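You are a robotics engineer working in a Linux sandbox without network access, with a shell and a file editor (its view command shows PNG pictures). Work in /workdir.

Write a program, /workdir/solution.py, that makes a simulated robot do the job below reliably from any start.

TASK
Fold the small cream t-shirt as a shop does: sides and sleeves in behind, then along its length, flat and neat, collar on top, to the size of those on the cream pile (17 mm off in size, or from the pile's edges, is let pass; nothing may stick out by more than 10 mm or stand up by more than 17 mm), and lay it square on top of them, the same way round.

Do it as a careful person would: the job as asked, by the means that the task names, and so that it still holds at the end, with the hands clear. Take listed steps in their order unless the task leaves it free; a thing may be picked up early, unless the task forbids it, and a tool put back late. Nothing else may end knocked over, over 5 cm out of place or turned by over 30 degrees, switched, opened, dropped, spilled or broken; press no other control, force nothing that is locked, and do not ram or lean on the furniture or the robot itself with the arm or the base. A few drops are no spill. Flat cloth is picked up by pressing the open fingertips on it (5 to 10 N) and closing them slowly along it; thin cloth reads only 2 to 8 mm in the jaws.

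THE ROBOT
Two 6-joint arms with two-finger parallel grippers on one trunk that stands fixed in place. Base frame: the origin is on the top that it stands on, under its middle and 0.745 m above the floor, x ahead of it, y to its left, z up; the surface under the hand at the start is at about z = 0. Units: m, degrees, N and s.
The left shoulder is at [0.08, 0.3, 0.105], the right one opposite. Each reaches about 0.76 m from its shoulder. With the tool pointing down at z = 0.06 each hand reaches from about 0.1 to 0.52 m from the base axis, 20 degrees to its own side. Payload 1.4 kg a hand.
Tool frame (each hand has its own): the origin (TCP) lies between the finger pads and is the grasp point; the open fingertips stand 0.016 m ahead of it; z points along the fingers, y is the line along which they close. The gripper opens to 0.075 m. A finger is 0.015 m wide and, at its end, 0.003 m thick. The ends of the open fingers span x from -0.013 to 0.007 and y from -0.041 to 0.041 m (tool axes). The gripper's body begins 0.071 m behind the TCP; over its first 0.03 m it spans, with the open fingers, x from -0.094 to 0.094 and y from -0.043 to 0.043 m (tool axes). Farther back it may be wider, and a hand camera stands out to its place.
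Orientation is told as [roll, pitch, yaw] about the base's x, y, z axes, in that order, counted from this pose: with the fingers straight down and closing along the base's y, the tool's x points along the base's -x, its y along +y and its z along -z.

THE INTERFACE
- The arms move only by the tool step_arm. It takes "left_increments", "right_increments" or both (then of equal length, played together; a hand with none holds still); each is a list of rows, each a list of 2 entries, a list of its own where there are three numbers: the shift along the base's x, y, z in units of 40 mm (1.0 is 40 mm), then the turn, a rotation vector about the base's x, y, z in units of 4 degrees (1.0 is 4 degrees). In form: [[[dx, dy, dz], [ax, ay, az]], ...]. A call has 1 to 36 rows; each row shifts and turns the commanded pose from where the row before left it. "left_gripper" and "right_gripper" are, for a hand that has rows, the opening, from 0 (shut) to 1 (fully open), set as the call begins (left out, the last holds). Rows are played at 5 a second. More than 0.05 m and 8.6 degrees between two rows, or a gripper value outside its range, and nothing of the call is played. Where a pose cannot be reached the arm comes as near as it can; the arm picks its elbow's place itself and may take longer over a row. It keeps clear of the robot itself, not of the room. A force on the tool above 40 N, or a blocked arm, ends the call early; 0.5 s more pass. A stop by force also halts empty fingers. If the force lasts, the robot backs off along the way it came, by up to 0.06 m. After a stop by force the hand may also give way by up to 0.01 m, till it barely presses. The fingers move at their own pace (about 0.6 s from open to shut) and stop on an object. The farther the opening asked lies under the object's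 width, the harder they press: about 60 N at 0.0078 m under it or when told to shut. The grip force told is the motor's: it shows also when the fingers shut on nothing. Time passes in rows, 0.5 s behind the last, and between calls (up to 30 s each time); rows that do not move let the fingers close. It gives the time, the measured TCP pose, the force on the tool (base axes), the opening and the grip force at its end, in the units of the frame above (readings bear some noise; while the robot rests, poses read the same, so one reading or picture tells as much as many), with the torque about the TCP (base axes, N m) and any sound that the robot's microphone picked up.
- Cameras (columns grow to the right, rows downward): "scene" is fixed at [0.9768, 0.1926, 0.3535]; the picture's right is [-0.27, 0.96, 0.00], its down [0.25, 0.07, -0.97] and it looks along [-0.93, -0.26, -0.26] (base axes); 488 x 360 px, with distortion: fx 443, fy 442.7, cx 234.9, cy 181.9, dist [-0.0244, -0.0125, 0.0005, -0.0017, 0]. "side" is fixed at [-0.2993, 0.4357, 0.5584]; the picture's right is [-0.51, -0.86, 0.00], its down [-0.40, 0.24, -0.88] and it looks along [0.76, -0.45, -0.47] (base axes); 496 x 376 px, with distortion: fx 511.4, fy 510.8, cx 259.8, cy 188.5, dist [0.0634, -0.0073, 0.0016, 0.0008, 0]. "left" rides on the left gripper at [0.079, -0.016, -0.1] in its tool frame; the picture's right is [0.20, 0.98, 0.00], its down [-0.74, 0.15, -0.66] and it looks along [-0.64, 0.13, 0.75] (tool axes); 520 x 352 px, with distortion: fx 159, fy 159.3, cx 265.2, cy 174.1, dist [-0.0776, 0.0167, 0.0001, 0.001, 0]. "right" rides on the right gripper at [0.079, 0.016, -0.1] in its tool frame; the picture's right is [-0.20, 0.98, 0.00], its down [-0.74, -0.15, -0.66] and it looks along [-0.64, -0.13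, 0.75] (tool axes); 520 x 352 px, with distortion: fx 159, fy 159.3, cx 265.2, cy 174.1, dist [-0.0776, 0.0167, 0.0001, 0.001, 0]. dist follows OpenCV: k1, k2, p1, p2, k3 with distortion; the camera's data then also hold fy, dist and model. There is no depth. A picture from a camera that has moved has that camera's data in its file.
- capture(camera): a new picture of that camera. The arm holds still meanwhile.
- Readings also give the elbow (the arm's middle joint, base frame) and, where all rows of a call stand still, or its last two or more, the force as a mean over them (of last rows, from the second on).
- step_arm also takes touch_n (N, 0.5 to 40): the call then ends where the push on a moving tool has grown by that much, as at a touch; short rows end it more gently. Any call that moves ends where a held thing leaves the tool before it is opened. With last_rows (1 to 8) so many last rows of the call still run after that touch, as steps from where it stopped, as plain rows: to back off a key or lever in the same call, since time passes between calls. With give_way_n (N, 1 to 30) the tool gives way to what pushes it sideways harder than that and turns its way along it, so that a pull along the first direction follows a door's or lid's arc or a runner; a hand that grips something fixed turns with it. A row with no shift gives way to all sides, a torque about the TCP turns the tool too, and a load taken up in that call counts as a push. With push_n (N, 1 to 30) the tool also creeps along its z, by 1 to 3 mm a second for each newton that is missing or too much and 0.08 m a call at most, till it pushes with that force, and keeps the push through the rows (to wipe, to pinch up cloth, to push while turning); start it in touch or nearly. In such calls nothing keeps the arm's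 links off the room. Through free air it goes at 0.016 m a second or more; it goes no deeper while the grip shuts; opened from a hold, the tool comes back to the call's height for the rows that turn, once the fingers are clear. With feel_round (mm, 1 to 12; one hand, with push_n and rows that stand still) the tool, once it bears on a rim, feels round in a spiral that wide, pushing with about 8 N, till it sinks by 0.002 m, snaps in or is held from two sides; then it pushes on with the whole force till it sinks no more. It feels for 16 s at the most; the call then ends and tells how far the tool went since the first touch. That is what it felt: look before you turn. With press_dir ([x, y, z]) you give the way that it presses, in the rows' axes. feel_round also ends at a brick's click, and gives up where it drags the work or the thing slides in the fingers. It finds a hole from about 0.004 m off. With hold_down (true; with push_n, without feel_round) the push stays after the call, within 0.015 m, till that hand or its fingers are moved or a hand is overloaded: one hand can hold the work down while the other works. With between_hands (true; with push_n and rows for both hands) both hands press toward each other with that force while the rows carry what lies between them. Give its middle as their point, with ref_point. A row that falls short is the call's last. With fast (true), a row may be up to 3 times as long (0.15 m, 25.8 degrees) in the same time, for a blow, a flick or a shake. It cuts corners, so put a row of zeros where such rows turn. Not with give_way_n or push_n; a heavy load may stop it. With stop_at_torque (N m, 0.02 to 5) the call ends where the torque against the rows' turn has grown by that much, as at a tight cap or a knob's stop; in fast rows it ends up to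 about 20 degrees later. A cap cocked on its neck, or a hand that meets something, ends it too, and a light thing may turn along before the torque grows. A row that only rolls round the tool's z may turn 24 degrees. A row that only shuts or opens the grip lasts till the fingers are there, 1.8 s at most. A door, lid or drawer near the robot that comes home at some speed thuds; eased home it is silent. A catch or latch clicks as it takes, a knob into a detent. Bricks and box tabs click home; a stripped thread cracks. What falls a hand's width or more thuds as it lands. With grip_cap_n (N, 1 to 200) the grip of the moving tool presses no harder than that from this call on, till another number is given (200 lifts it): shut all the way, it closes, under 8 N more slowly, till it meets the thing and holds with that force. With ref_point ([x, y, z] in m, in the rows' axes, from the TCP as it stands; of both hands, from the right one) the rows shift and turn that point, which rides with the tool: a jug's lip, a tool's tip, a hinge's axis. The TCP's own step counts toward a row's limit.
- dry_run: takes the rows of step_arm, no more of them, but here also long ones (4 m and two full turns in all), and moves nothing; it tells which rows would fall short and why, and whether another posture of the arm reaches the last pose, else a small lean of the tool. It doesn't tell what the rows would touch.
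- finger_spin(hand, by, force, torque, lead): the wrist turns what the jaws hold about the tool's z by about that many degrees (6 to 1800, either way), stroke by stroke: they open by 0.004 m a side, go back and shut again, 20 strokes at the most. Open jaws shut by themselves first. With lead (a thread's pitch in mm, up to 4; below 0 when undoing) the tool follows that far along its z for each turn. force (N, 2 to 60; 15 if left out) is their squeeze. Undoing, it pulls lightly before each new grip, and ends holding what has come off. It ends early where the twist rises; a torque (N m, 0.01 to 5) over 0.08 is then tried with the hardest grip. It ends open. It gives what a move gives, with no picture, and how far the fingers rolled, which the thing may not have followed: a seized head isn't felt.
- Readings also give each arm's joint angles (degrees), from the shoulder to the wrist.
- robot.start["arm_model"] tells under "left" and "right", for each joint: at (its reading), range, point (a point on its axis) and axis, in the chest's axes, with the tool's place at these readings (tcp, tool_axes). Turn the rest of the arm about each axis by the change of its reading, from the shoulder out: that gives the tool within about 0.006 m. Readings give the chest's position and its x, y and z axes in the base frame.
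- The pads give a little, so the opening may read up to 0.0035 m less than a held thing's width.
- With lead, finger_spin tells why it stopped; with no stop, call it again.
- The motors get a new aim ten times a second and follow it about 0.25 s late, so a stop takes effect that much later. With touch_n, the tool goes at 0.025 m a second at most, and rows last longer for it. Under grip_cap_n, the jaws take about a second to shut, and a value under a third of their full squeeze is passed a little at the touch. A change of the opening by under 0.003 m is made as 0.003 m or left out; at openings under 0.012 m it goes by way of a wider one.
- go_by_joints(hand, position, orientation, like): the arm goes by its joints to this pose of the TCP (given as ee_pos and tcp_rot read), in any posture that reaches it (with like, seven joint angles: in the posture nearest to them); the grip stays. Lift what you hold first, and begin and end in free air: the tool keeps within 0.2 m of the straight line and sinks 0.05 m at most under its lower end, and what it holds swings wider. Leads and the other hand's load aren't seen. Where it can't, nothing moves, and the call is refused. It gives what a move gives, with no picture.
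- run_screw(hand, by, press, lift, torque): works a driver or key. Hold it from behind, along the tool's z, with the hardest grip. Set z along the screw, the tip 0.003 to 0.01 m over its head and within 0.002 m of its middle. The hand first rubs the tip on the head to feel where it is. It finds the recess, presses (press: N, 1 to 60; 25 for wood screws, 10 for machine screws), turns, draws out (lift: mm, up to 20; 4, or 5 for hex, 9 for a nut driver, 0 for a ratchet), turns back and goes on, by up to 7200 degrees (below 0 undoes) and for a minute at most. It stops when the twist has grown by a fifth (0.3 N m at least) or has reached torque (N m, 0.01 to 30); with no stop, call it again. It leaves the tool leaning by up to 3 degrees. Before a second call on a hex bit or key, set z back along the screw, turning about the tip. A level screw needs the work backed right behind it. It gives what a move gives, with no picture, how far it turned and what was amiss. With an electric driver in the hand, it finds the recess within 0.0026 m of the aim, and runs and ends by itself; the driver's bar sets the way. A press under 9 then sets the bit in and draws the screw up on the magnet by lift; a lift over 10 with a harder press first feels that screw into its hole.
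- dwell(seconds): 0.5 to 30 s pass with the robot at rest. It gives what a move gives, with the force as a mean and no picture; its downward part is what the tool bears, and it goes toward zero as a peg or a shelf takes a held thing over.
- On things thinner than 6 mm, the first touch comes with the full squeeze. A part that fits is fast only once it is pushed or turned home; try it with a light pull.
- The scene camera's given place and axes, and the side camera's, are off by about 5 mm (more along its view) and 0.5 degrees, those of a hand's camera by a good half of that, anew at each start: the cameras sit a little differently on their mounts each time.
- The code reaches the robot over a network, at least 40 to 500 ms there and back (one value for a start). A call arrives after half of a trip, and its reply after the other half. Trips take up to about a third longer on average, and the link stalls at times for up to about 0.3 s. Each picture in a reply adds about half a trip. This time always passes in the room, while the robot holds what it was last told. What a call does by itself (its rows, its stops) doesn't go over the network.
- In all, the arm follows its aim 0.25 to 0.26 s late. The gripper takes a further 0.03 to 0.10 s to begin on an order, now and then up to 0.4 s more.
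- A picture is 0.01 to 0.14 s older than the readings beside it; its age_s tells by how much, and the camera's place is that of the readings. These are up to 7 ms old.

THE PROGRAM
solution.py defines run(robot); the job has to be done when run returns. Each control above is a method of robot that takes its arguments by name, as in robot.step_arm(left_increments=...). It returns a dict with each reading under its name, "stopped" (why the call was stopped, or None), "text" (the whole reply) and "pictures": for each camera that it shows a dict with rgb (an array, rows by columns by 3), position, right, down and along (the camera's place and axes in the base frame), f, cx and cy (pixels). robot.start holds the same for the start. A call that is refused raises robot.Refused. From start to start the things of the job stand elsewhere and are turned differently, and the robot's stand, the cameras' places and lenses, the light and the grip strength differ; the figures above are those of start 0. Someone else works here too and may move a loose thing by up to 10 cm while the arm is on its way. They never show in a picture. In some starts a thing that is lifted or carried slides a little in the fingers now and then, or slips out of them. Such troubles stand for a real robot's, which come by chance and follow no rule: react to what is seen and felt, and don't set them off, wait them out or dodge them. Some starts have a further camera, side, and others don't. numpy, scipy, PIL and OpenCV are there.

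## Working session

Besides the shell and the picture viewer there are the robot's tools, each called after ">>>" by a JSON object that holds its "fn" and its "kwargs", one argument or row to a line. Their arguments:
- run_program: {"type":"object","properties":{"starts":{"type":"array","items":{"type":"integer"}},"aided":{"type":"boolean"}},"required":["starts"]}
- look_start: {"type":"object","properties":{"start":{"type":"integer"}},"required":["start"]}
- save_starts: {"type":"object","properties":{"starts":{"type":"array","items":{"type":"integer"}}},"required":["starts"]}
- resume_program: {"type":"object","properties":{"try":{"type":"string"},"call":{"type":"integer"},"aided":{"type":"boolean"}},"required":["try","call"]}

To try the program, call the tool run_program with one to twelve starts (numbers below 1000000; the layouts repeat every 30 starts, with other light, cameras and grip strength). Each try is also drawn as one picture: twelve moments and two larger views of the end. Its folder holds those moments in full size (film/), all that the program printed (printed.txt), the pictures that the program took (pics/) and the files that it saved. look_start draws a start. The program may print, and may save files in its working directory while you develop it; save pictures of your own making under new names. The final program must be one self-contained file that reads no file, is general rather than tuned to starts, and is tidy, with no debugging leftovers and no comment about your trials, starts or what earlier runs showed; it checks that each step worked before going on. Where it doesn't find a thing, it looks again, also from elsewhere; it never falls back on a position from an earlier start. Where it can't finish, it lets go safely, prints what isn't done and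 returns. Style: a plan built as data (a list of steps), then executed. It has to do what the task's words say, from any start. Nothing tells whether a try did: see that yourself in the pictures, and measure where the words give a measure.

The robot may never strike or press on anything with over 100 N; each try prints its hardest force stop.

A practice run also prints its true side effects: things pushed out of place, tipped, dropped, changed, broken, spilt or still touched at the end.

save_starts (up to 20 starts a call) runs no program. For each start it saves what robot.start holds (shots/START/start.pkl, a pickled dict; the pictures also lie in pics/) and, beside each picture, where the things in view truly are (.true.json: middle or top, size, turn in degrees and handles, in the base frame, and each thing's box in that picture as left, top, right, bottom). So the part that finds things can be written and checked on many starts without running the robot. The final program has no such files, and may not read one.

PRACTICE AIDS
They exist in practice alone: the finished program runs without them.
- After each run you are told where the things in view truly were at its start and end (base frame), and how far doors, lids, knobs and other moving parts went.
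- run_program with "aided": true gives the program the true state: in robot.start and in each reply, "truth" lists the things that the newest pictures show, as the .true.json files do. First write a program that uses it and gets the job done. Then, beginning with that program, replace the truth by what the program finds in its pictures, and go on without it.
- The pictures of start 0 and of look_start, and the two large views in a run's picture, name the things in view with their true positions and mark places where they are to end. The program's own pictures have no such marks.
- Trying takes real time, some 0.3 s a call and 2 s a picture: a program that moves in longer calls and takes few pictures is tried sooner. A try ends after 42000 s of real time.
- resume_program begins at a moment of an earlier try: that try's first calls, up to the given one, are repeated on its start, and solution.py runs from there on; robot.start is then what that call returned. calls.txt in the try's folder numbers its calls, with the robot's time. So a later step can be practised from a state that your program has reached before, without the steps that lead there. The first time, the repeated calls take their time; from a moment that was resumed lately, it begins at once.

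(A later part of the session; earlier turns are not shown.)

```bash
cd /workdir && cat src/p2.py
```

```text
# -------------------------------------------------------------------- vision

class View:
    """A hand camera's picture, with its lens and its place."""

    FINGER_END = [(0.008, -0.001, 0.019), (0.008, 0.005, 0.019), (-0.014, -0.001, 0.019), (0.008, 0.01, -0.02),
                  (-0.03, -0.001, -0.02), (0.008, -0.001, -0.02)]
    FINGER_ROOT = FINGER_END[3:] + [(0.008, 0.03, -0.05), (0.0, 0.035, -0.075), (0.0, 0.0, -0.075), (-0.07, 0.0, -0.07)]
    BODY = [(x, y, z) for x in (0.0, -0.09) for y in (-0.05, 0.05) for z in (-0.056, -0.11)]

    def __init__(self, picture, side, q, tcp, tool, gap):
        self.side, self.q, self.tcp, self.tool, self.gap = side, q, tcp, tool, gap
        self.lens = picture
        self.read_axes = np.column_stack([picture[name] for name in ("right", "down", "along")])
        self.read_place = np.array(picture["position"], float)
        self.axes, self.place = self.read_axes, self.read_place
        logs = np.log(cv2.GaussianBlur(picture["rgb"].astype(np.float32), (0, 0), 0.8) + 4)
        self.light = logs[..., 1].copy()
        self.warmth = logs[..., 0] - logs[..., 2]
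        self.purple = logs[..., 2] - 1.5 * logs[..., 1] + 0.5 * logs[..., 0]
        self.clear = np.ones(self.light.shape, np.float32)
        parts = [np.array(self.BODY)] + [(np.array(part) + [0, gap / 2, 0]) * [1, sign, 1]
                                         for part in (self.FINGER_END, self.FINGER_ROOT) for sign in (1, -1)]
        for part in parts:
            cv2.fillConvexPoly(self.clear, cv2.convexHull(self.project(tcp + part @ tool.T).astype(np.int32)), 0)
        self.clear = cv2.erode(self.clear, np.ones((7, 7)), borderValue=0)
        self.obstacles, self.moves = np.zeros((0, 3)), None

    def project(self, points):
        local = (points - self.place) @ self.axes
        depth = np.maximum(local[..., 2], 1e-3)
        x, y = local[..., 0] / depth, local[..., 1] / depth
        k1, k2, p1, p2, _ = self.lens["dist"]
        r2 = np.minimum(x * x + y * y, 6.0)
        gain = 1 + k1 * r2 + k2 * r2 * r2
        column = self.lens["f"] * (x * gain + 2 * p1 * x * y + p2 * r2 * (1 + 2 * x * x / (x * x + y * y + 1e-9)))
        row = self.lens["fy"] * (y * gain + 2 * p2 * x * y + p1 * r2 * (1 + 2 * y * y / (x * x + y * y + 1e-9)))
        return np.clip(np.stack([column + self.lens["cx"], row + self.lens["cy"]], -1), -3000, 3000)

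    def slopes(self, points):
        """How the pixel of each point moves with the point: (points, 2, 3)."""
        return np.stack([self.project(points + 1e-4 * axis) - self.project(points) for axis in np.eye(3)], -1) / 1e-4

    def sample(self, image, pixels):
        """The image at these pixels; NaN outside the picture and on the hand."""
        at = [pixels[..., 1], pixels[..., 0]]
        clear = map_coordinates(self.clear, at, order=0) > 0
        return np.where(clear, map_coordinates(image, at, order=1), np.nan)

    def hidden(self, points):
        """Which points lie behind the other arm."""
        rays, offsets = unit(points - self.place), self.obstacles - self.place
        ahead = rays @ offsets.T
        aside = np.sqrt(np.maximum((offsets ** 2).sum(-1) - ahead ** 2, 0))
        return ((ahead > 0) & (aside < Arm.RADII[:len(offsets)] + 0.005)).any(-1)

    def from_above(self, image, points):
        """The image laid out on a grid of points."""
        return np.where(self.hidden(points), np.nan, self.sample(image, self.project(points)))

    def lens_shift(self):
        """How far the camera sits off its given place in tool axes, going by the fingertips; None if unclear."""
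        shifts = []
        for sign in (1, -1):
            end = self.tcp + self.tool @ [0.006, sign * (self.gap / 2 + 0.0015), 0.016]
            apex, root = self.project(np.array([end, end + self.tool @ [-0.002, sign * 0.001, -0.022]]))
            way = unit(apex - root)
            along, across = np.meshgrid(np.arange(-16, 9, 0.25), np.arange(-9, 9.1, 0.25), indexing="ij")
            pixels = apex + along[..., None] * way + across[..., None] * np.array([-way[1], way[0]])
            light = np.exp(map_coordinates(self.light, [pixels[..., 1], pixels[..., 0]], order=1))
            dark, bright = np.percentile(light[:16], 10), np.percentile(light[-16:], 10)
            finger = light < (dark + bright) / 2
            if bright < 1.6 * dark or finger[-4:].any():
                return None
            finger &= along > along[finger].max() - 4
            if np.ptp(across[finger]) > 8:
                return None
            miss = pixels[finger].mean(0) + 1.5 * way - apex
            shifts.append(-np.linalg.pinv(self.slopes(end[None])[0]) @ miss)
        return self.tool.T @ np.mean(shifts, 0)


def trace(corners, step=0.009):
    """Points along a row of corners, each with the normal to the right of the way."""
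    points, normals = [], []
    for first, second in zip(corners, corners[1:]):
        count = max(1, round(np.linalg.norm(second - first) / step))
        points += [first + (second - first) * (k + 0.5) / count for k in range(count)]
        normals += [unit(second - first)[::-1] * [1, -1]] * count
    return np.array(points), np.array(normals)


def both_halves(points, normals):
    return np.vstack([points, points * [-1, 1]]), np.vstack([normals, normals * [-1, 1]])


class Thing:
    """Something flat whose values begin with x, y and heading.

    Its own coordinates are (across, along); along runs from the collar toward the hem.
    """

    values = np.zeros(3)

    @property
    def along(self):
        return heading(self.values[2])

    @property
    def across(self):
        return np.cross(UP, self.along)

    def lay(self, flat, height, values=None):
        """Places in the room of points given in the thing's own coordinates."""
        x, y, angle = (self.values if values is None else values)[:3]
        flat, along = np.asarray(flat, float), heading(angle)
        places = [x, y, 0.0] + flat[..., :1] * np.cross(UP, along) + flat[..., 1:] * along
        return places + np.asarray(height)[..., None] * UP

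    def own(self, places):
        offset = places - self.lay([0, 0], 0.0)
        return np.stack([offset @ self.across, offset @ self.along], -1)

    def marks(self, view):
        """Points of the print in own coordinates, and the pixels where the view shows them."""
        return np.zeros((0, 2)), np.zeros((0, 2))


class Shirt(Thing):
    """The shirt. Further values: stretch, shear, bend, loft, and three for each side's folded edge."""

    LENGTH, HALF_BODY, HALF_SPAN = 0.434, 0.1664, 0.256
    PATTERN = np.array([(0, 0.001), (0.03, -0.002), (0.054, -0.012), (0.066, -0.001), (0.135, 0.0275), (0.165, 0.042),
                        (HALF_SPAN, 0.095), (0.202, 0.184), (0.166, 0.17), (HALF_BODY, LENGTH), (0, LENGTH)])
    PRINT = np.array([0.0, 0.15])
    PATCHES = np.array([(0, 0.122), (-0.034, 0.14), (0.034, 0.14), (-0.034, 0.172), (0.034, 0.172), (0, 0.16), (0, 0.22)])
    HEIGHT = 0.003
    SPREAD = np.array([0.04, 0.04, 0.12] + [0.0003] * 4 + [0.008] * 6)
    EDGE = {1: slice(7, 10), -1: slice(10, 13)}

    def __init__(self):
        self.values = np.zeros(len(self.SPREAD))
        self.folded = []
        self.print_image = None
        self.retrace()

    def edge(self, side, along, values=None):
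        """How far the folded edge on that side lies from the middle line."""
        top, hem, bulge = (self.values if values is None else values)[self.EDGE[side]]
        share = along / self.LENGTH
        return top + (hem - top) * share + 4 * bulge * share * (1 - share)

    def retrace(self):
        flat, normals = both_halves(*trace(self.PATTERN))
        owner = np.zeros(len(flat))
        for side in self.folded:
            keep = side * flat[:, 0] < 0.078
            along = np.arange(0.025, self.LENGTH - 0.01, 0.009)
            flat = np.vstack([flat[keep], np.column_stack([0 * along, along])])
            normals = np.vstack([normals[keep], np.tile([side, 0], (len(along), 1))])
            owner = np.r_[owner[keep], np.full(len(along), side)]
        self.flat, self.normals, self.owner = flat, normals, owner
        self.roughness = np.where(owner != 0, 0.003, 0.002 if self.folded else 0.0012)

    def warp(self, flat, height, values=None):
        values = self.values if values is None else values
        stretch, shear, bend = values[3:6]
        across, along = np.moveaxis(np.asarray(flat, float), -1, 0)
        middle = along - self.LENGTH / 2
        bent = [across + bend * middle ** 2, along + stretch * middle + across * (shear - 2 * bend * middle)]
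        return self.lay(np.stack(bent, -1), height, values)

    def outline(self, values=None):
        flat = self.flat.copy()
        for side in self.folded:
            flat[self.owner == side, 0] = side * self.edge(side, flat[self.owner == side, 1], values)
        return self.warp(flat, np.where(self.owner != 0, 0.006, self.HEIGHT + 0.001 * len(self.folded)), values)

    def facing(self, view):
        return np.ones(len(self.flat), bool)

    def on_print(self, flat, values=None):
        return self.warp(flat, self.HEIGHT + (self.values if values is None else values)[6], values)

    def print_in(self, view):
        """The chest as the view shows it, one pixel to the millimetre."""
        grid = np.stack(np.meshgrid(np.arange(-80, 81), np.arange(75, 266)), -1) / 1000
        return view.from_above(view.light, self.on_print(grid)).astype(np.float32)

    def marks(self, view):
        found, half, reach = [], 16, 9
        if self.print_image is not None:
            seen = self.print_in(view)
            for patch in self.PATCHES:
                column, row = np.round(patch * 1000).astype(int) + [80, -75]
                known, window = (image[row - size:row + size + 1, column - size:column + size + 1]
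                                 for image, size in ((self.print_image, half), (seen, half + reach)))
                if np.isnan(known).any() or np.isnan(window).mean() > 0.1:
                    continue
                scores = cv2.matchTemplate(np.nan_to_num(window, nan=np.nanmedian(window)), known, cv2.TM_CCOEFF_NORMED)
                weights = np.maximum(scores - scores.max() + 0.04, 0)
                shift = np.array([(weights * index).sum() for index in np.indices(scores.shape)[::-1]]) / weights.sum()
                if scores.max() > 0.72 and np.abs(shift - reach).max() < reach - 1.5:
                    found.append((patch, view.project(self.on_print(patch + (shift - reach) / 1000))))
        return np.array(found).reshape(-1, 2, 2).transpose(1, 0, 2)


class Pile(Thing):
    """The top shirt of the pile. Further values: its height."""

    WIDTH, LENGTH = 0.189, 0.229
    PATTERN = np.array([(0, -0.102), (0.03, -0.104), (0.054, -0.111), (0.066, -0.103), (0.091, -0.095), (0.092, 0.1),
                        (0.08, 0.112), (0, 0.112)])
    PRINT = np.array([0.0, 0.048])
    HEIGHT = 0.029
    SPREAD = np.array([0.04, 0.04, 0.12, 0.002])

    def __init__(self):
        self.values = np.zeros(len(self.SPREAD))
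        self.flat, self.normals = both_halves(*trace(self.PATTERN))
        self.roughness = np.full(len(self.flat), 0.003)

    @property
    def top(self):
        return self.HEIGHT + self.values[3] + 0.013

    def outline(self, values=None):
        return self.lay(self.flat, self.HEIGHT + (self.values if values is None else values)[3], values)

    def facing(self, view):
        """The edges behind which the camera sees the table and not the shirt below."""
        return ((self.flat - self.own(view.place)) * self.normals).sum(-1) > 0.3 * (view.place[2] - self.HEIGHT)

    def distance(self, places):
        beyond = np.abs(self.own(places)) - [self.WIDTH / 2, self.LENGTH / 2]
        beyond = np.concatenate([beyond, places[..., 2:] - self.top], -1)
        return np.linalg.norm(np.maximum(beyond, 0), axis=-1) + np.minimum(beyond.max(-1), 0)


def search(thing, views, avoid=None):
    """The x, y and heading at which the thing's outline and print best match the views, and the score."""
    cell = 0.005
    grid = np.stack(np.meshgrid(np.arange(-0.1, 0.9, cell), np.arange(-0.7, 0.7, cell), indexing="ij"), -1)
    places = np.concatenate([grid, np.full(grid.shape[:2] + (1,), thing.HEIGHT)], -1)
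    layers = []
    for view in views:
        warmth, purple = (view.from_above(image, places) for image in (view.warmth, view.purple))
        slope = np.stack(np.gradient(cv2.GaussianBlur(warmth, (5, 5), 1.0)), -1)
        slope /= np.maximum(np.linalg.norm(slope, axis=-1, keepdims=True), 0.06)
        spot = np.clip((purple - np.nanpercentile(purple, 70)) / 0.15 - 0.5, 0, 1)
        layers.append(np.nan_to_num(np.dstack([slope, spot])))
    evidence = cv2.GaussianBlur(np.sum(layers, 0), (0, 0), 1.5) * 3
    evidence[..., :2] /= np.maximum(np.linalg.norm(evidence[..., :2], axis=-1, keepdims=True), 1)
    evidence[..., 2] = cv2.blur(np.minimum(evidence[..., 2], 1), (15, 15))
    if avoid is not None:
        evidence[np.linalg.norm(places - avoid, axis=-1) < 0.1, 2] = -1
    spectra = np.fft.rfft2(evidence, axes=(0, 1))
    flat = thing.own(thing.outline())
    best, middle = (-np.inf, None), (grid[..., 0] > 0.05) & (np.abs(grid[..., 1]) < 0.55)
    for angle in np.radians(np.arange(0, 360, 4)):
        pose = (0.0, 0.0, angle)
        cells = np.round(thing.lay(np.vstack([flat, thing.PRINT]), 0.0, pose)[:, :2] / cell).astype(int)
        stencil = np.zeros(evidence.shape)
        stencil[cells[:-1, 0], cells[:-1, 1], :2] = thing.lay(thing.normals, 0.0, pose)[:, :2] / len(flat)
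        stencil[cells[-1, 0], cells[-1, 1], 2] = 0.6
        scores = np.fft.irfft2((spectra * np.fft.rfft2(stencil, axes=(0, 1)).conj()).sum(-1), evidence.shape[:2])
        scores *= middle
        if scores.max() > best[0]:
            best = (scores.max(), np.r_[grid[np.unravel_index(scores.argmax(), scores.shape)], angle])
    return best[1], best[0]


class World:
    """Kalman estimate of the flaws in the arms' readings and of where the shirt and the pile are."""

    TWIST_SPREADS = [(0.018, 0.013)] + [(0.002, 0.002)] * 5 + [(0.005, 0.004)]
    ANGLE_SPREADS = np.radians([0.7, 1.7, 1.5, 2.7, 1.3, 2.0, 0.0])
    PASSING = np.radians(0.2)
    SHAKE = np.array([0.002] * 3 + [0.0006] * 3)

    def __init__(self, arms):
        self.arms = dict(zip(SIDES, arms))
        self.shirt, self.pile = Shirt(), Pile()
        blocks = [self.flaw_covariance(arm) for arm in arms]
        blocks += [np.diag(spread ** 2) for spread in (Shirt.SPREAD, Pile.SPREAD, self.SHAKE)]
        ends = np.cumsum([len(block) for block in blocks])
        names = (*SIDES, self.shirt, self.pile, "shake")
        self.slots = {name: np.arange(end - len(block), end) for name, end, block in zip(names, ends, blocks)}
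        self.mean, self.cov = np.zeros(ends[-1]), block_diag(*blocks)
        self.last_q = {side: self.arms[side].rest for side in SIDES}
        self.random = np.random.default_rng(0)

    def flaw_covariance(self, arm):
        blocks = []
        for axis, angle, (tilt, shift) in zip([*arm.axes, UP], self.ANGLE_SPREADS, self.TWIST_SPREADS):
            blocks += [tilt ** 2 * np.eye(3) + angle ** 2 * np.outer(axis, axis), shift ** 2 * np.eye(3)]
        return block_diag(*blocks, self.PASSING ** 2 * np.eye(6))

    def adopt(self, mean):
        self.mean = mean
        for thing in (self.shirt, self.pile):
            thing.values = mean[self.slots[thing]]

    def forget(self, slots, values, spread):
        """Set these values anew, unrelated to all else."""
        self.cov[slots, :] = self.cov[:, slots] = 0
        self.cov[slots, slots] = np.square(spread)
        self.mean[slots] = values
        self.adopt(self.mean)

    def true_arm(self, side, nudge=0.0):
        return self.arms[side].flawed(self.mean[self.slots[side]] + nudge)

    def correction(self, side, q):
        """The turn and shift that take the hand from where it is read to where it truly is."""
        read, true = self.arms[side].chain(q), self.true_arm(side).chain(q)
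        rot = true[1] @ read[1].T
        return rot, true[0] - rot @ read[0]

    def camera_moves(self, view):
        """How the view's camera turns and shifts with the state: (6, state)."""
        tcp, tool = self.true_arm(view.side).chain(view.q)[:2]
        slots, moves = self.slots[view.side], np.zeros((6, len(self.mean)))
        for slot, nudge in zip(slots, 1e-5 * np.eye(len(slots))):
            moved, turned = self.true_arm(view.side, nudge).chain(view.q)[:2]
            swing = turn_between(tool, turned)
            moves[:, slot] = np.r_[swing, moved - tcp + np.cross(swing, view.place - tcp)] / 1e-5
        moves[:, self.slots["shake"]] = np.eye(6)
        return moves

    def drift(self, side, q):
        """Let the passing errors fade by how far the arm has moved."""
        kept = 0.97 * np.exp(-np.linalg.norm(q - self.last_q[side]) / 0.8)
        slots = self.slots[side][-6:]
        self.mean[slots] *= kept
        self.cov[slots, :] *= kept
        self.cov[:, slots] *= kept
        self.cov[slots, slots] += (1 - kept ** 2) * self.PASSING ** 2
        self.last_q[side] = q

    def settle(self, view):
        """Put the view's camera where the estimate has it."""
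        rot, shift = self.correction(view.side, view.q)
        shake = self.mean[self.slots["shake"]]
        view.axes = turn(shake[:3]) @ rot @ view.read_axes
        view.place = rot @ view.read_place + shift + shake[3:]

    def sensitivity(self, view, thing, locate):
        """The pixels of the points locate(values), their slopes, and how they move with the state."""
        points = locate(thing.values)
        moves = np.zeros(points.shape + (len(self.mean),))
        for slot, nudge in zip(self.slots[thing], 1e-5 * np.eye(len(thing.values))):
            moves[..., slot] = (locate(thing.values + nudge) - points) / 1e-5
        moves -= np.cross(np.eye(3), points[:, None] - view.place).transpose(0, 2, 1) @ view.moves[:3] + view.moves[3:]
        slopes = view.slopes(points)
        return view.project(points), slopes, slopes @ moves

    def edges(self, view, thing, offsets):
        """For the outline points in view: the step in colour at offsets across the edge, and how the edge moves."""
        pixels, slopes, moves = self.sensitivity(view, thing, thing.outline)
        outward = thing.normals[:, :1] * thing.across + thing.normals[:, 1:] * thing.along
        tangent = np.einsum("nij,nj->ni", slopes, np.cross(UP, outward))
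        normal = unit(tangent[:, ::-1] * [1, -1] + 1e-9)
        scale = np.einsum("ni,nij,nj->n", normal, slopes, outward)
        normal *= np.sign(scale)[:, None]
        outer, inner = (view.sample(view.warmth, pixels[:, None] + (offsets[:, None] + side) * normal[:, None])
                        for side in (1.5, -1.5))
        steps = outer - inner
        seen = ~np.isnan(steps[:, np.abs(offsets) <= 2]).any(1) & thing.facing(view) & ~view.hidden(thing.outline())
        seen &= np.abs(scale) > 120
        noise = 1.6 * np.hypot(0.45, np.abs(scale) * thing.roughness)
        return np.nan_to_num(steps[seen]), np.einsum("ni,nij->nj", normal, moves)[seen], noise[seen], seen

    def rough_fit(self, view, things):
        """Move the estimate to the best of many drawn guesses, narrowing the draw round by round."""
        offsets = np.arange(-40.0, 41.0)
        parts = [self.edges(view, thing, offsets) for thing in things]
        steps, moves = (np.vstack([part[i] for part in parts]) for i in (0, 1))
        if len(steps) < 10:
            return
        root = np.linalg.cholesky(self.cov + 1e-12 * np.eye(len(self.cov)))
        basis = np.linalg.svd(moves @ root, full_matrices=False)[2][:9].T
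        moves, centre, spread = moves @ root @ basis, np.zeros(9), 1.3 * np.eye(9)
        for blur in (4.0, 3.0, 2.0, 1.5, 1.0):
            response = cv2.GaussianBlur(np.clip(steps, 0, 0.3), (0, 1), blur) * blur
            draws = centre + self.random.standard_normal((2500, 9)) @ spread.T
            where = np.clip(np.round(draws @ moves.T).astype(int) + 40, 0, 80)
            scores = response[np.arange(len(steps)), where].sum(1) - 0.05 * (draws ** 2).sum(1)
            elite = draws[np.argsort(scores)[-60:]]
            centre, spread = elite[-20:].mean(0), np.linalg.cholesky(1.5 * np.cov(elite.T) + 1e-6 * np.eye(9))
        self.adopt(self.mean + root @ basis @ centre)

    def observe(self, view, things):
        """Fit the view to the things. Returns, for each, the share of its outline in view that was matched."""
        self.drift(view.side, view.q)
        self.forget(self.slots["shake"], 0.0, self.SHAKE)
        prior, information = self.mean.copy(), np.linalg.inv(self.cov + 1e-12 * np.eye(len(self.cov)))
        self.settle(view)
        view.moves = self.camera_moves(view)
        self.rough_fit(view, things)
        for reach in (7, 5, 4, 4):
            self.settle(view)
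            offsets = np.arange(-reach, reach + 0.1, 0.25)
            rows, misses, shares = [], [], []
            for thing in things:
                steps, moves, noise, _ = self.edges(view, thing, offsets)
                peaks = steps.max(1, initial=0)
                weights = np.maximum(steps - 0.65 * peaks[:, None], 0) + 1e-9
                miss, found = weights @ offsets / weights.sum(1) / noise, peaks > 0.1
                rows.append((moves / noise[:, None])[found])
                misses.append(miss[found])
                shares.append((found & (np.abs(miss) < 1.3)).sum() / len(miss) if len(miss) >= 12 else np.nan)
                flat, shown = thing.marks(view)
                if len(flat):
                    pixels, slopes, moves = self.sensitivity(view, thing, lambda values: thing.on_print(flat, values))
                    noise = np.hypot(0.4, 0.001 * np.linalg.norm(slopes, axis=-1))
                    rows.append((moves / noise[..., None]).reshape(-1, len(prior)))
                    misses.append(((shown - pixels) / noise).ravel())
            rows, misses, step = np.vstack(rows), np.concatenate(misses), np.zeros(len(prior))
            for _ in range(4):
                weighted = rows.T / (1 + (misses - rows @ step) ** 2)
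                step = np.linalg.solve(information + weighted @ rows, weighted @ misses + information @ (prior - self.mean))
            self.adopt(self.mean + step)
        self.settle(view)
        if any(share < 0.5 for share in shares):
            self.adopt(prior)
        else:
            self.cov = np.linalg.inv(information + weighted @ rows)
        return shares
```

```bash
cd /workdir && cat src/dev.py src/vary.py; echo ----; cat res.py; echo ----; cat hang.py; echo ----; cat top.py; echo; tail -3 solution.py
```

```text
# ================= development only
import os, pickle, time, traceback
np.set_printoptions(precision=1, suppress=True, linewidth=220)
START = int(os.getcwd().split('start')[-1].split('_')[0]) if 'start' in os.getcwd() else -1
_f = open('log.txt', 'w'); _t0 = time.time(); _J = []; _n = [0]; _views = []; _calls = []; _truth = []
def log(*a): print(*a, file=_f, flush=True)
def _wrap(cls, name, before=None, after=None):
    orig = getattr(cls, name)
    def f(self, *a, **k):
        if before: before(self, *a, **k)
        r = orig(self, *a, **k)
        if after: after(self, r, *a, **k)
        return r
    setattr(cls, name, f); return f
def _snap(tag, cams=('scene', 'side')):
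    rig = _J[0].rig
    for c in cams:
        try: r = rig.robot.capture(camera=c)
        except Exception: continue
        _n[0] += 1; cv2.imwrite('s%03d_%s_%s.jpg' % (_n[0], tag, c), r['pictures'][c]['rgb'][:, :, ::-1], [1, 93])
        if 'truth' in r: _truth.append((_n[0], tag, r['truth']))
def _before(rig, rows, **k): _calls.append(dict(q0=rig.q.copy(), pose0=list(rig.poses), trail=rig.trailing.copy(), rows=rows, k=k))
def _play(rig, ok, rows, **k):
    r = rig.reply; j = _J[0]; _calls[-1].update(q1=rig.q.copy(), pose1=list(rig.poses), ok=ok, text=r['text'])
    why = '' if ok else 'CUT %s ' % r['stopped'] + ' / '.join(l for l in r['text'].split('\n') if 'reach' in l or 'stop' in l or 'sound' in l)
    log('t%.0f w%.0f n%d' % (r['t'], time.time() - _t0, len(next(iter(rows.values())))), *('%s=%s' % (a[:4], b) for a, b in k.items() if a != 'press_dir'), 'tips', *(j.tips() * 1e3), 'gap', rig.gaps * 1e3, 'Fz', *[r[s + '_contact_force'][2] for s in SIDES], why)
_wrap(Rig, 'play', before=_before, after=_play)
def _follow(rig, ok, path, **k):
    j = _J[0]; want = np.array([(lambda c: c[0] + c[1] @ FINGERTIP)(a.chain(q)) for a, q in zip(j.planner.true_arms, path[-1])])
    log('      miss', *((j.tips() - want) * 1e3), 'dq', np.degrees(np.abs(rig.q - path[-1]).max(1)))
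    _calls[-1]['path'] = np.array(path)
    if rig.gaps.max() < 0.015 and _step_now[0] > 2: _snap('held')
_wrap(Rig, 'follow', after=_follow)
def _overlay(W, v, things, z=2):
    im = v.lens['rgb']; im = np.clip(im * (235 / np.percentile(im, 97)), 0, 255).astype(np.uint8)[:, :, ::-1]; im = cv2.resize(im, None, fx=z, fy=z, interpolation=cv2.INTER_CUBIC)
    for t in things:
        seen = W.edges(v, t, np.arange(-2, 2.1))[3]
        for p, s in zip(v.project(t.outline()), seen): cv2.circle(im, tuple(np.round((p + .5) * z - .5).astype(int).tolist()), 2, (0, 200, 0) if s else (0, 0, 255), -1)
        for p in t.marks(v)[1]: cv2.circle(im, tuple(np.round((p + .5) * z - .5).astype(int).tolist()), 3, (255, 255, 0), 1)
    return im
def _obs(W, shares, v, things, **k):
    _n[0] += 1; cv2.imwrite('s%03d_fit_%s.jpg' % (_n[0], v.side), _overlay(W, v, things), [1, 85])
    rot, sh = W.correction(v.side, v.q); tip = rot @ (v.tcp + v.tool @ FINGERTIP) + sh; s = W.shirt.values
    log('   fit%d' % _n[0], v.side[0], np.array(shares) * 100, 'tip own', W.shirt.own(tip) * 1e3, 'z%.1f' % (tip[2] * 1e3), 'marks', len(W.shirt.marks(v)[0]), 'shirt', s[:3] * [1e3, 1e3, 57.3], s[3:] * 1e3 if W.shirt.folded else '', 'pile', W.pile.values * [1e3, 1e3, 57.3, 1e3])
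    _views.append(dict(n=_n[0], pic=v.lens, side=v.side, q=v.q, tcp=v.tcp, tool=v.tool, gap=v.gap, place=v.place, axes=v.axes, read_place=v.read_place, obstacles=v.obstacles, shirt=s.copy(), folded=list(W.shirt.folded), pile=W.pile.values.copy()))
_wrap(World, 'observe', after=_obs)
_wrap(Job, '__init__', after=lambda j, r, robot: _J.append(j))
def _top(j, r, goals):
    for v in r:
        j.world.settle(v); _views.append(dict(n=-_n[0], step=_step_now[0], pic=v.lens, side=v.side, q=v.q, tcp=v.tcp, tool=v.tool, gap=v.gap, place=v.place, axes=v.axes, read_place=v.read_place, obstacles=v.obstacles, shirt=j.shirt.values.copy(), folded=list(j.shirt.folded), pile=j.pile.values.copy()))
_wrap(Job, 'look_from', after=_top); _step_now = [0]; _count = [0]
class _Robot:
    def __init__(s, robot, start): s.robot, s.start, s.Refused = robot, start, robot.Refused
    def __getattr__(s, name):
        def f(**k): _count[0] += 1; return getattr(s.robot, name)(**k)
        return f
def _plain(x):
    if isinstance(x, Spot): return ('Spot', [_plain(y) for y in x])
    if isinstance(x, dict): return {k: _plain(v) for k, v in x.items()}
    if isinstance(x, (list, tuple)): return [_plain(y) for y in x]
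    return x
def _unplain(x):
    if isinstance(x, tuple): return Spot(*x[1])
    if isinstance(x, dict): return {k: _unplain(v) for k, v in x.items()}
    if isinstance(x, list): return [_unplain(y) for y in x]
    return x
def _save(j, i):
    W, g = j.world, j.rig
    pickle.dump(dict(start=dict(g.robot.start), mean=W.mean, cov=W.cov, last_q=W.last_q, folded=j.shirt.folded, print_image=j.shirt.print_image, trailing=g.trailing, lens=g.lens_shifts, reply={k: v for k, v in g.reply.items() if k != 'pictures'}, count=_count[0], held=_plain(getattr(j, 'held', None))), open('job%d.pkl' % i, 'wb'))
def _load(j, S):
    W, g = j.world, j.rig
    W.adopt(S['mean']); W.cov, W.last_q, j.shirt.folded, j.shirt.print_image, g.trailing, g.lens_shifts = (S[k] for k in ('cov', 'last_q', 'folded', 'print_image', 'trailing', 'lens'))
    j.shirt.retrace(); g.read(S['reply']); j.planner.true_arms = [W.true_arm(s) for s in SIDES]; j.keep_clear_of_pile(); j.held = _unplain(S['held']); _count[0] = S['count']
def _step(i, name, fn):
    def f(job, **k):
        if i < _first[0]: return
        if i > 1: _save(job, i)
        _step_now[0] = i; log('==', i, name, 'call', _count[0]); r = fn(job, **k)
        if fn.__name__ == 'inspect': _snap('end')
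        elif fn.__name__ == 'fold_side': _snap('fold')
        elif fn.__name__ == 'take_up': _snap('grip', ('left', 'right'))
        return r
    return f
PLAN[:] = [(n, _step(i, n, f), a) for i, (n, f, a) in enumerate(PLAN)]
_run = run; _first = [0]; RESUME = None
def run(robot):
    global START
    start = robot.start
    if RESUME:
        S = pickle.load(open('/workdir/runs/%s/job%d.pkl' % RESUME, 'rb')); start = S['start']; _first[0] = RESUME[1]; START = 'R'
        _wrap(Job, '__init__', after=lambda j, r, robot: _load(j, S))
    for k, v in VARY.get(START, {}).items(): setattr(globals()[k.split('.')[0]], k.split('.')[1], v)
    log('start', START, RESUME, VARY.get(START))
    for t in start.get('truth', []):
        if 'shirt' in t['name']: log('   truth', {k: v for k, v in t.items() if k in ('centre', 'yaw', 'neck', 'own_corners')})
    try: _run(_Robot(robot, start))
    except Exception: log(traceback.format_exc()); print(traceback.format_exc()[-400:])
    pickle.dump(dict(cams={c: {k: np.array(v) for k, v in p.items() if k != 'rgb'} for c, p in start['pictures'].items()}, views=_views, calls=_calls, truth=_truth, start={k: v for k, v in start.items() if k != 'pictures'}), open('views.pkl', 'wb'))
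VARY = {}
----
import pickle,sys,glob,numpy as np
np.set_printoptions(precision=0,suppress=True,linewidth=220)
for d in sys.argv[1:]:
    D=pickle.load(open(d+'/views.pkl','rb'))
    T=[t for t in D['truth'] if t[1]=='end']
    th={(x['name'],x['centre'][2]):x for t in T for x in t[2]}
    if not T: print(d,'no end'); continue
    sh=[x for x in th.values() if 'neck' in x][0]; pl=max([x for x in th.values() if 'folded' in x['name']]+[x for x in D['start']['truth'] if 'folded' in x['name']],key=lambda x:x['centre'][2])
    a=np.radians(pl['yaw']+270); al=np.array([np.cos(a),np.sin(a),0]); ac=np.cross([0,0,1],al); M=np.array([ac,al,[0,0,1]]); c=np.array(pl['centre'])*[1,1,0]; f=lambda p:(np.array(p)-c)@M.T*1e3
    print(d[5:],'c',f(sh['centre']),'top',sh['top_z'],'neck',f(sh['neck']),'corn',*f(sh['corners']),'own',*f(sh['own_corners']))
----
import pickle,sys,numpy as np
np.set_printoptions(precision=0,suppress=True,linewidth=220)
for d in sys.argv[1:]:
    D=pickle.load(open(d+'/views.pkl','rb')); T={}
    for n,tag,t in D['truth']:
        for x in t:
            if 'neck' in x and (not T or list(T.values())[-1][1]!=x): T[n]=(tag,x)
    pl=max([x for x in D['start']['truth'] if 'folded' in x['name']],key=lambda x:x['centre'][2]); print(d)
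    L=list(T.items()); k=max(i for i,(n,(tag,x)) in enumerate(L) if x['top_z']<.04 and x['centre'][2]<.02)
    for i,(n,(tag,sh)) in enumerate(L[k:]):
        if i<2:
            s0=L[k][1][1]; C=np.array(s0['corners']); N=np.array(s0['neck']); o=np.argsort(np.linalg.norm(C-N,axis=1)); al=(C[o[2:]].mean(0)-N)*[1,1,0]; al/=np.linalg.norm(al); c=(N+.226*al)*[1,1,0]
        else: a=np.radians(pl['yaw']+270); al=np.array([np.cos(a),np.sin(a),0]); c=np.array(pl['centre'])*[1,1,0]
        M=np.array([np.cross([0,0,1],al),al,[0,0,1]]); f=lambda p:(np.array(p)-c)@M.T*1e3
        print(' ',n,tag,'c',f(sh['centre']),'top',sh['top_z'],'neck',f(sh['neck']),'own',*f(sh['own_corners']),'corn',*f(sh['corners']))
----
# top.py out cols size run ... -> the end, seen from above by the near hand, in the estimated pile frame; also the strip before the last fold with run:strip
import sys,pickle,glob,cv2,numpy as np
exec(''.join(open('/workdir/src/%s.py'%n).read() for n in ('p1','p2')),globals())
def load(run): return pickle.load(open(glob.glob('/workdir/runs/'+run.replace('s','_start')+'')[0]+'/views.pkl','rb'))
def mk(d):
    v=View(d['pic'],d['side'],d['q'],d['tcp'],d['tool'],d['gap']); v.place,v.axes,v.obstacles=d['place'],d['axes'],d['obstacles']; return v
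if __name__=='__main__':
  out,cols,size=sys.argv[1],int(sys.argv[2]),int(sys.argv[3]); ims=[]
  for run in sys.argv[4:]:
    D=load(run.split(':')[0]); V=[d for d in D['views'] if 'step' in d]; V=V[-2:]; P=Pile(); P.values=V[-1]['pile']
    d=min(V,key=lambda d:np.linalg.norm(d['place'][:2]-P.values[:2])); v=mk(d); h=.16
    g=np.stack(np.meshgrid(np.linspace(h,-h,size),np.linspace(-h,h,size)),-1)*[-1,1]; px=v.project(P.lay(g*[-1,1],.052)).astype(np.float32)
    im=cv2.remap(d['pic']['rgb'][:,:,::-1].copy(),px[...,0],px[...,1],cv2.INTER_CUBIC); im=np.clip(im*(240/np.percentile(im,98)),0,255).astype(np.uint8)
    f=lambda p:tuple(np.round((np.array(p)*[-1,1]+h)/(2*h)*size).astype(int).tolist())
    cv2.rectangle(im,f((-.0945,-.1145)),f((.0945,.1145)),(0,200,0),1); cv2.rectangle(im,f((-.1115,-.1315)),f((.1115,.1315)),(0,0,255),1); cv2.putText(im,run,(4,16),0,.5,(255,255,0),1); ims.append(im)
  while len(ims)%cols: ims.append(0*ims[0])
  cv2.imwrite(out,np.vstack([np.hstack(ims[i:i+cols]) for i in range(0,len(ims),cols)]),[1,88])

    j.look_from({side: look_goal(j.pile.lay([0, 0], 0.0) + [0, y, 0], 0.27, j.pile.along) for side, y in zip(SIDES, (0.02, -0.3))}); _snap('end')
PLAN[-1] = ('look', _insp, {})
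RESUME=("014_start6",4); X=dict(t0=20,t1=45); LengthFold.INSET=.022
```

```bash
cd /workdir && export OMP_NUM_THREADS=1 OPENBLAS_NUM_THREADS=1 && ls runs | tail -30 | tr '\n' ' '; ls runs/014_start6 | tr '\n' ' '; cat crop.py; grep '^==' runs/014_start6/log.txt; python top.py v/a.jpg 4 330 014s1 014s6 014s12 014s18
```

```text
008_start1 008_start20 008_start9 009_start1 010_start1 010_start6 011_start12 011_start9 012_start1 012_start12 012_start18 012_start20 012_start6 012_start9 013_start1 013_start102 013_start12 013_start31 013_start39 013_start42 013_start61 013_start69 013_start72 013_start9 013_start91 013_start99 014_start1 014_start12 014_start18 014_start6 calls.txt film film.png job2.pkl job3.pkl job4.pkl job5.pkl job6.pkl log.txt pics printed.txt s001_fit_left.jpg s002_fit_right.jpg s003_fit_left.jpg s004_fit_right.jpg s005_fit_left.jpg s006_fit_right.jpg s007_fit_left.jpg s008_fit_right.jpg s009_fit_left.jpg s010_fit_right.jpg s011_fit_left.jpg s012_fit_right.jpg s013_fit_left.jpg s014_fit_right.jpg s015_fit_left.jpg s016_fit_right.jpg s017_fold_scene.jpg s018_fold_side.jpg s019_fit_left.jpg s020_fit_right.jpg s021_fit_left.jpg s022_fit_right.jpg s023_fit_left.jpg s024_fit_right.jpg s025_fit_left.jpg s026_fit_right.jpg s027_fit_left.jpg s028_fit_right.jpg s029_fold_scene.jpg s030_fold_side.jpg s031_fit_left.jpg s032_fit_right.jpg s033_fit_left.jpg s034_fit_right.jpg s035_fit_left.jpg s036_fit_right.jpg s037_fit_left.jpg s038_fit_right.jpg s039_fit_left.jpg s040_fit_right.jpg s041_fit_left.jpg s042_fit_right.jpg s043_grip_left.jpg s044_grip_right.jpg s045_held_scene.jpg s046_held_side.jpg s047_held_scene.jpg s048_held_side.jpg s049_held_scene.jpg s050_held_side.jpg s051_held_scene.jpg s052_held_side.jpg s053_end_scene.jpg s054_end_side.jpg solution.py views.pkl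 # crop.py out cols size run:tag:index ...  -> crops around the shirt (truth centre) from the fixed cameras
import sys,glob,pickle,json,cv2,numpy as np
out,cols,size=sys.argv[1],int(sys.argv[2]),int(sys.argv[3]); ims=[]
for spec in sys.argv[4:]:
    run,tag,idx=spec.split(':')[:3]; d='runs/'+run.replace('s','_start'); D=pickle.load(open(d+'/views.pkl','rb'))
    for cam in (spec.split(':')[3:] or ('scene','side')):
        fs=sorted(glob.glob(f'{d}/s*_{tag}_{cam}.jpg'))
        if not fs: continue
        f=fs[int(idx)]; n=int(f.split('/')[-1][1:4]); im=cv2.imread(f)
        T=[x for m,_,t in D['truth'] if abs(m-n)<=1 for x in t if 'neck' in x]; c=np.array(T[0]['centre']); p=D['cams'][cam]
        l=(c-p['position'])@np.array([p['right'],p['down'],p['along']]).T; u=l[:2]/l[2]*p['f']+[p['cx'],p['cy']]; h=(0.17 if tag in('held','end','gone') else .26)*p['f']/l[2]
        s=size/(2*h); im=cv2.warpAffine(im,np.array([[s,0,size/2-s*u[0]],[0,s,size/2-s*u[1]]]),(size,size),flags=cv2.INTER_CUBIC)
        im=np.clip((im/np.percentile(im,99))**.85*250,0,255).astype(np.uint8); cv2.putText(im,f'{run} {n} {tag}',(4,16),0,.5,(0,255,255),1); ims.append(im)
while len(ims)%cols: ims.append(0*ims[0])
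cv2.imwrite(out,np.vstack([np.hstack(ims[i:i+cols]) for i in range(0,len(ims),cols)]),[1,88])
== 0 find the shirt and the pile call 0
== 1 fold the side next to the pile in behind call 9
== 2 fold the other side in behind call 32
== 3 look at the pile again call 55
== 4 take the shirt up by its middle call 61
== 5 fold the shirt along its length on to the pile call 77
== 6 check the result call 91
```

View /workdir/v/a.jpg

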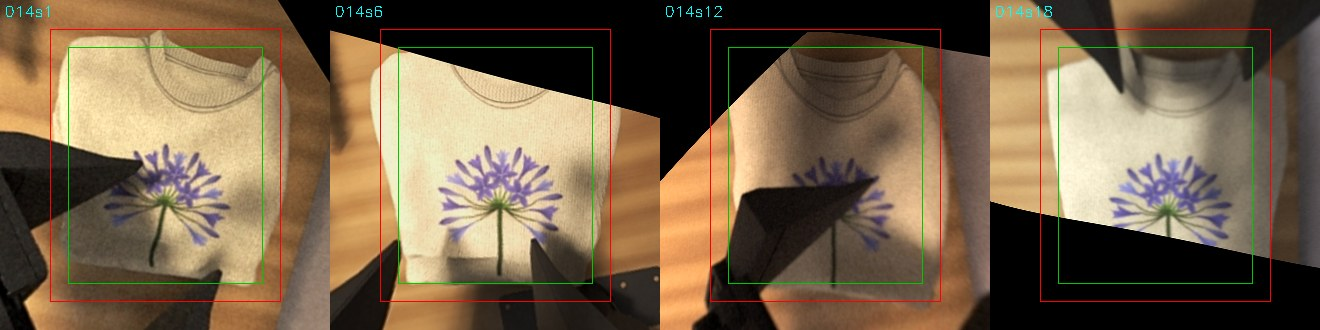

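>>> {"fn": "resume_program", "kwargs": {
  "try": "014_start6",
  "call": 61,
  "aided": true
}}

```text
start 6: the program ran to its end; ended at 152 s after 35 calls; force stops 0; side effects: none; picture: runs/015_start6/film.png
truly, at the start (base frame, m): small cream t-shirt middle [0.44, -0.145, 0.002], its own corners (two of the hem, then the upper outer ends) [[0.22, 0.036, 0.002], [0.198, -0.296, 0.002], [0.537, -0.405, 0.003], [0.572, 0.099, 0.003]], the middle of its top edge [0.643, -0.159, 0.002], 100% lying open; folded cream t-shirt middle [0.252, 0.23, 0.031], turned -81.0 degrees; folded cream t-shirt middle [0.254, 0.227, 0.01], turned -83.0 degrees; paper offcut middle [0.28, -0.58, 0.015], its own corners [[0.223, -0.545, 0.015], [0.218, -0.605, 0.015], [0.337, -0.615, 0.015], [0.342, -0.555, 0.015]], 100% lying open; desk fan middle [0.702, -0.595, 0.215], turned -20.0 degrees
truly, at the end (base frame, m): small cream t-shirt middle [0.391, -0.029, 0.017], its own corners (two of the hem, then the upper outer ends) [[0.462, -0.032, 0.004], [0.429, -0.088, 0.004], [0.482, -0.006, 0.012], [0.422, -0.061, 0.002]], the middle of its top edge [0.508, -0.047, 0.008], 28% lying open; folded cream t-shirt middle [0.227, 0.241, 0.01], turned -88.0 degrees; folded cream t-shirt middle [0.216, 0.268, 0.031], turned -83.0 degrees; paper offcut middle [0.28, -0.58, 0.015], its own corners [[0.223, -0.545, 0.015], [0.218, -0.605, 0.015], [0.337, -0.615, 0.015], [0.342, -0.555, 0.015]], 100% lying open
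truly, parts that move: desk fan vanes turns from 0 (shut) to 180 (open) degrees: 0 at the start, 0 to 0 on the way, 0 at the end
```

```bash
cd /workdir && export OMP_NUM_THREADS=1 OPENBLAS_NUM_THREADS=1; ls runs/015_start6 | tr '\n' ' '; cut -c1-230 runs/015_start6/log.txt; python hang.py runs/015_start6
```

```text
calls.txt film film.png job4.pkl job5.pkl log.txt pics printed.txt s001_fit_left.jpg s002_fit_right.jpg s003_fit_left.jpg s004_fit_right.jpg s005_fit_left.jpg s006_fit_right.jpg s007_fit_left.jpg s008_fit_right.jpg s009_grip_left.jpg s010_grip_right.jpg s011_held_scene.jpg s012_held_side.jpg s013_held_scene.jpg s014_held_side.jpg s015_held_scene.jpg s016_held_side.jpg s017_held_scene.jpg s018_held_side.jpg s019_end_scene.jpg s020_end_side.jpg solution.py views.pkl start R ('014_start6', 4) None
   truth {'centre': [0.44, -0.145, 0.002], 'own_corners': [[0.22, 0.036, 0.002], [0.198, -0.296, 0.002], [0.537, -0.405, 0.003], [0.572, 0.099, 0.003]], 'neck': [0.643, -0.159, 0.002]}
   truth {'centre': [0.252, 0.23, 0.031], 'yaw': -81.0}
   truth {'centre': [0.254, 0.227, 0.01], 'yaw': -83.0}
== 4 take the shirt up by its middle call 61
t110 w521 n28 open=0.05 tips [418.2  23.5  60.4] [401.6 -92.3  66.1] gap [49.7 50. ] Fz -1.0 1.5 
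      miss [1.9 1.2 2.4] [-2.1  0.8  8.1] dq [0.9 1.3]
   fit1 l [98.7] tip own [-60.6 223.5] z60.3 marks 1 shirt [633.9 -64.8 172.2] [ -0.1   5.9 -33.8   6.1  87.1  87.4  -4.8  99.2  76.6  -5.4] pile [386.4 -31.2 172.1 -42. ]
   fit2 r [92.5] tip own [ 56.  226.7] z68.0 marks 0 shirt [634.  -66.1 171.8] [ -2.2  12.4 -24.6   6.1  86.   88.7  -2.9 101.   75.6  -4.9] pile [386.4 -31.2 172.1 -42. ]
t113 w524 n6 tips [417.7  26.8  32.2] [404.  -96.2  37.4] gap [49.7 50. ] Fz 1.2 -0.1 
      miss [ 0.7  0.2 -0.8] [ 0.6 -0.3  4.4] dq [0.6 1. ]
   fit3 l [98.5] tip own [-60.3 226.9] z31.9 marks 1 shirt [633.7 -66.1 171.8] [ -2.7  12.7 -25.7   6.   86.1  89.2  -3.4 100.9  75.1  -4.7] pile [386.4 -31.2 172.1 -42. ]
   fit4 r [78.8] tip own [ 62.5 222.5] z37.9 marks 0 shirt [633.7 -66.3 171.6] [ -3.2  16.  -26.3   6.   85.   89.7  -2.6 101.3  74.1  -4.1] pile [386.4 -31.2 172.1 -42. ]
t116 w533 n4 tips [416.5  27.   16.2] [403.6 -95.8  16.3] gap [49.7 50. ] Fz 0.7 -0.1 
      miss [-0.4 -0.4  0.2] [0.4 0.  0.3] dq [0.3 0.4]
   fit5 l [88.] tip own [-59.5 228.5] z16.0 marks 1 shirt [633.6 -66.3 171.6] [ -3.5  15.2 -25.7   5.9  85.   89.8  -2.5 101.3  73.9  -4. ] pile [386.4 -31.2 172.1 -42. ]
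   fit6 r [77.5] tip own [ 62.7 223.4] z16.2 marks 0 shirt [633.7 -66.5 171.5] [ -3.5  17.2 -29.5   5.8  84.   90.4  -2.1 101.5  73.4  -3.8] pile [386.4 -31.2 172.1 -42. ]
t119 w569 n8 push=7.0 tips [418.5  22.3   3.1] [405.7 -93.6   7.9] gap [49.7 50. ] Fz 3.7 7.7 
   fit7 l [93.6] tip own [-55.5 226.8] z3.1 marks 0 shirt [633.8 -66.4 171.5] [ -3.4  17.1 -29.7   5.8  84.1  90.5  -2.1 101.8  73.5  -4.1] pile [386.4 -31.2 172.1 -42. ]
   fit8 r [77.1] tip own [ 60.8 221.8] z8.3 marks 0 shirt [633.8 -66.6 171.5] [ -3.2  18.4 -34.1   5.8  83.   91.   -1.6 101.9  73.4  -4.1] pile [386.4 -31.2 172.1 -42. ]
t126 w701 n6 push=7.0 open=0.0 tips [420.6  15.9   2.1] [411.9 -89.2   8.2] gap [6.5 6.1] Fz 7.9 7.4 
t128 w725 n3 tips [419.1  16.5   3.6] [407.9 -91.5  10.7] gap [6.5 6.1] Fz 3.2 0.7 
== 5 fold the shirt along its length on to the pile call 77
t132 w781 n14 tips [409.   31.5 220.9] [398.5 -98.9 236.9] gap [6.5 6.1] Fz -0.8 -0.9 
      miss [-10.9   3.9 -15.1] [-6.   1.9 -3.9] dq [2.3 1.2]
t135 w815 n10 tips [511.5  19.7 239.2] [ 493.  -109.3  244.6] gap [6.1 5. ] Fz -2.4 -1.2 
      miss [-4.6  1.1  2.5] [-4.6  0.4  2.9] dq [1.2 0.7]
t140 w886 n19 tips [350.4  40.8  50.5] [325.5 -83.7  46.2] gap [6.1 5. ] Fz 4.8 0.0 
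      miss [12.3 -2.5 13.5] [6.6 1.  4.4] dq [2.2 1.1]
t143 w934 n8 tips [324.9  41.4  47.2] [288.7 -77.7  37.1] gap [6.5 5. ] Fz 9.3 0.4 
      miss [21.5 -6.7 20.1] [4.8 2.1 5.4] dq [4.7 1.4]
t145 w963 n3 open=0.028 tips [319.7  44.4  41.5] [284.8 -84.4  30. ] gap [27.7 28.1] Fz 5.9 0.4 
t147 w980 n6 tips [304.5  79.4  91.8] [ 266.7 -112.4   95.5] gap [28.4 28.1] Fz -0.7 -0.7 
      miss [ -5.    4.9 -17.1] [-1.6 -2.5 -3. ] dq [1.8 1. ]
t151 w984 n12 open=0.075 tips [377.7  50.4 130.4] [ 396.3 -276.2  137.5] gap [74.9 74.5] Fz -0.9 -1.4 
      miss [-17.5   6.8  -8.3] [-3.3  1.7 -0.1] dq [4.6 0.9]
runs/015_start6
  10 grip c [ -4. -48.   8.] top 0.034 neck [   0. -226.    2.] own [-30. 158.   2.] [ 23. 154.   1.] [ -67. -159.   14.] [  60. -158.    1.] corn [ -96. -215.    3.] [-91. 152.  11.] [ 91. 146.   7.] [  76. -223.   18.]
  11 held c [ -5. -11. 137.] top 0.254 neck [ -9. -30.  19.] own [-17.   9.  42.] [41. -8. 50.] [-54. -25.  68.] [10. 15. 69.] corn [-93. -58.  35.] [-85.   3. 206.] [54. 39. 90.] [ 82. -50.  38.]
  12 held c [ 281. -114.  137.] top 0.255 neck [ 283. -133.   19.] own [266. -99.  42.] [325. -97.  50.] [ 238. -139.   68.] [290. -85.  70.] corn [ 207. -179.   34.] [ 203. -118.  196.] [328. -49.  91.] [ 374. -132.   38.]
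  13 held c [ 302. -215.  153.] top 0.264 neck [ 301. -257.   40.] own [ 287. -207.   61.] [ 339. -195.   59.] [ 258. -246.   86.] [ 305. -190.   86.] corn [ 235. -293.   60.] [ 225. -231.  247.] [ 339. -143.   78.] [ 388. -230.   48.]
  14 held c [ 302. -214.  153.] top 0.264 neck [ 300. -254.   40.] own [ 285. -204.   61.] [ 338. -192.   59.] [ 256. -244.   86.] [ 305. -187.   86.] corn [ 233. -290.   59.] [ 225. -231.  247.] [ 339. -140.   79.] [ 387. -228.   47.]
  15 held c [ 279. -128.   23.] top 0.07 neck [ 303. -240.   10.] own [ 287. -194.    3.] [ 340. -159.    4.] [ 263. -217.   12.] [ 314. -152.    1.] corn [ 214. -260.   13.] [182. -75.  33.] [331. -26.  45.] [ 396. -210.    9.]
  17 held c [278. -98.  21.] top 0.066 neck [ 314. -210.    8.] own [ 292. -166.    4.] [ 342. -125.    5.] [ 270. -189.   13.] [ 314. -122.    2.] corn [ 218. -235.    5.] [177. -54.  31.] [320.   9.  36.] [ 403. -168.    9.]
  19 end c [278. -97.  17.] top 0.044 neck [ 314. -210.    8.] own [ 292. -166.    4.] [ 342. -125.    4.] [ 269. -190.   12.] [ 314. -122.    2.] corn [ 217. -235.    4.] [171. -40.  31.] [316.  23.  17.] [ 404. -168.    9.]
```

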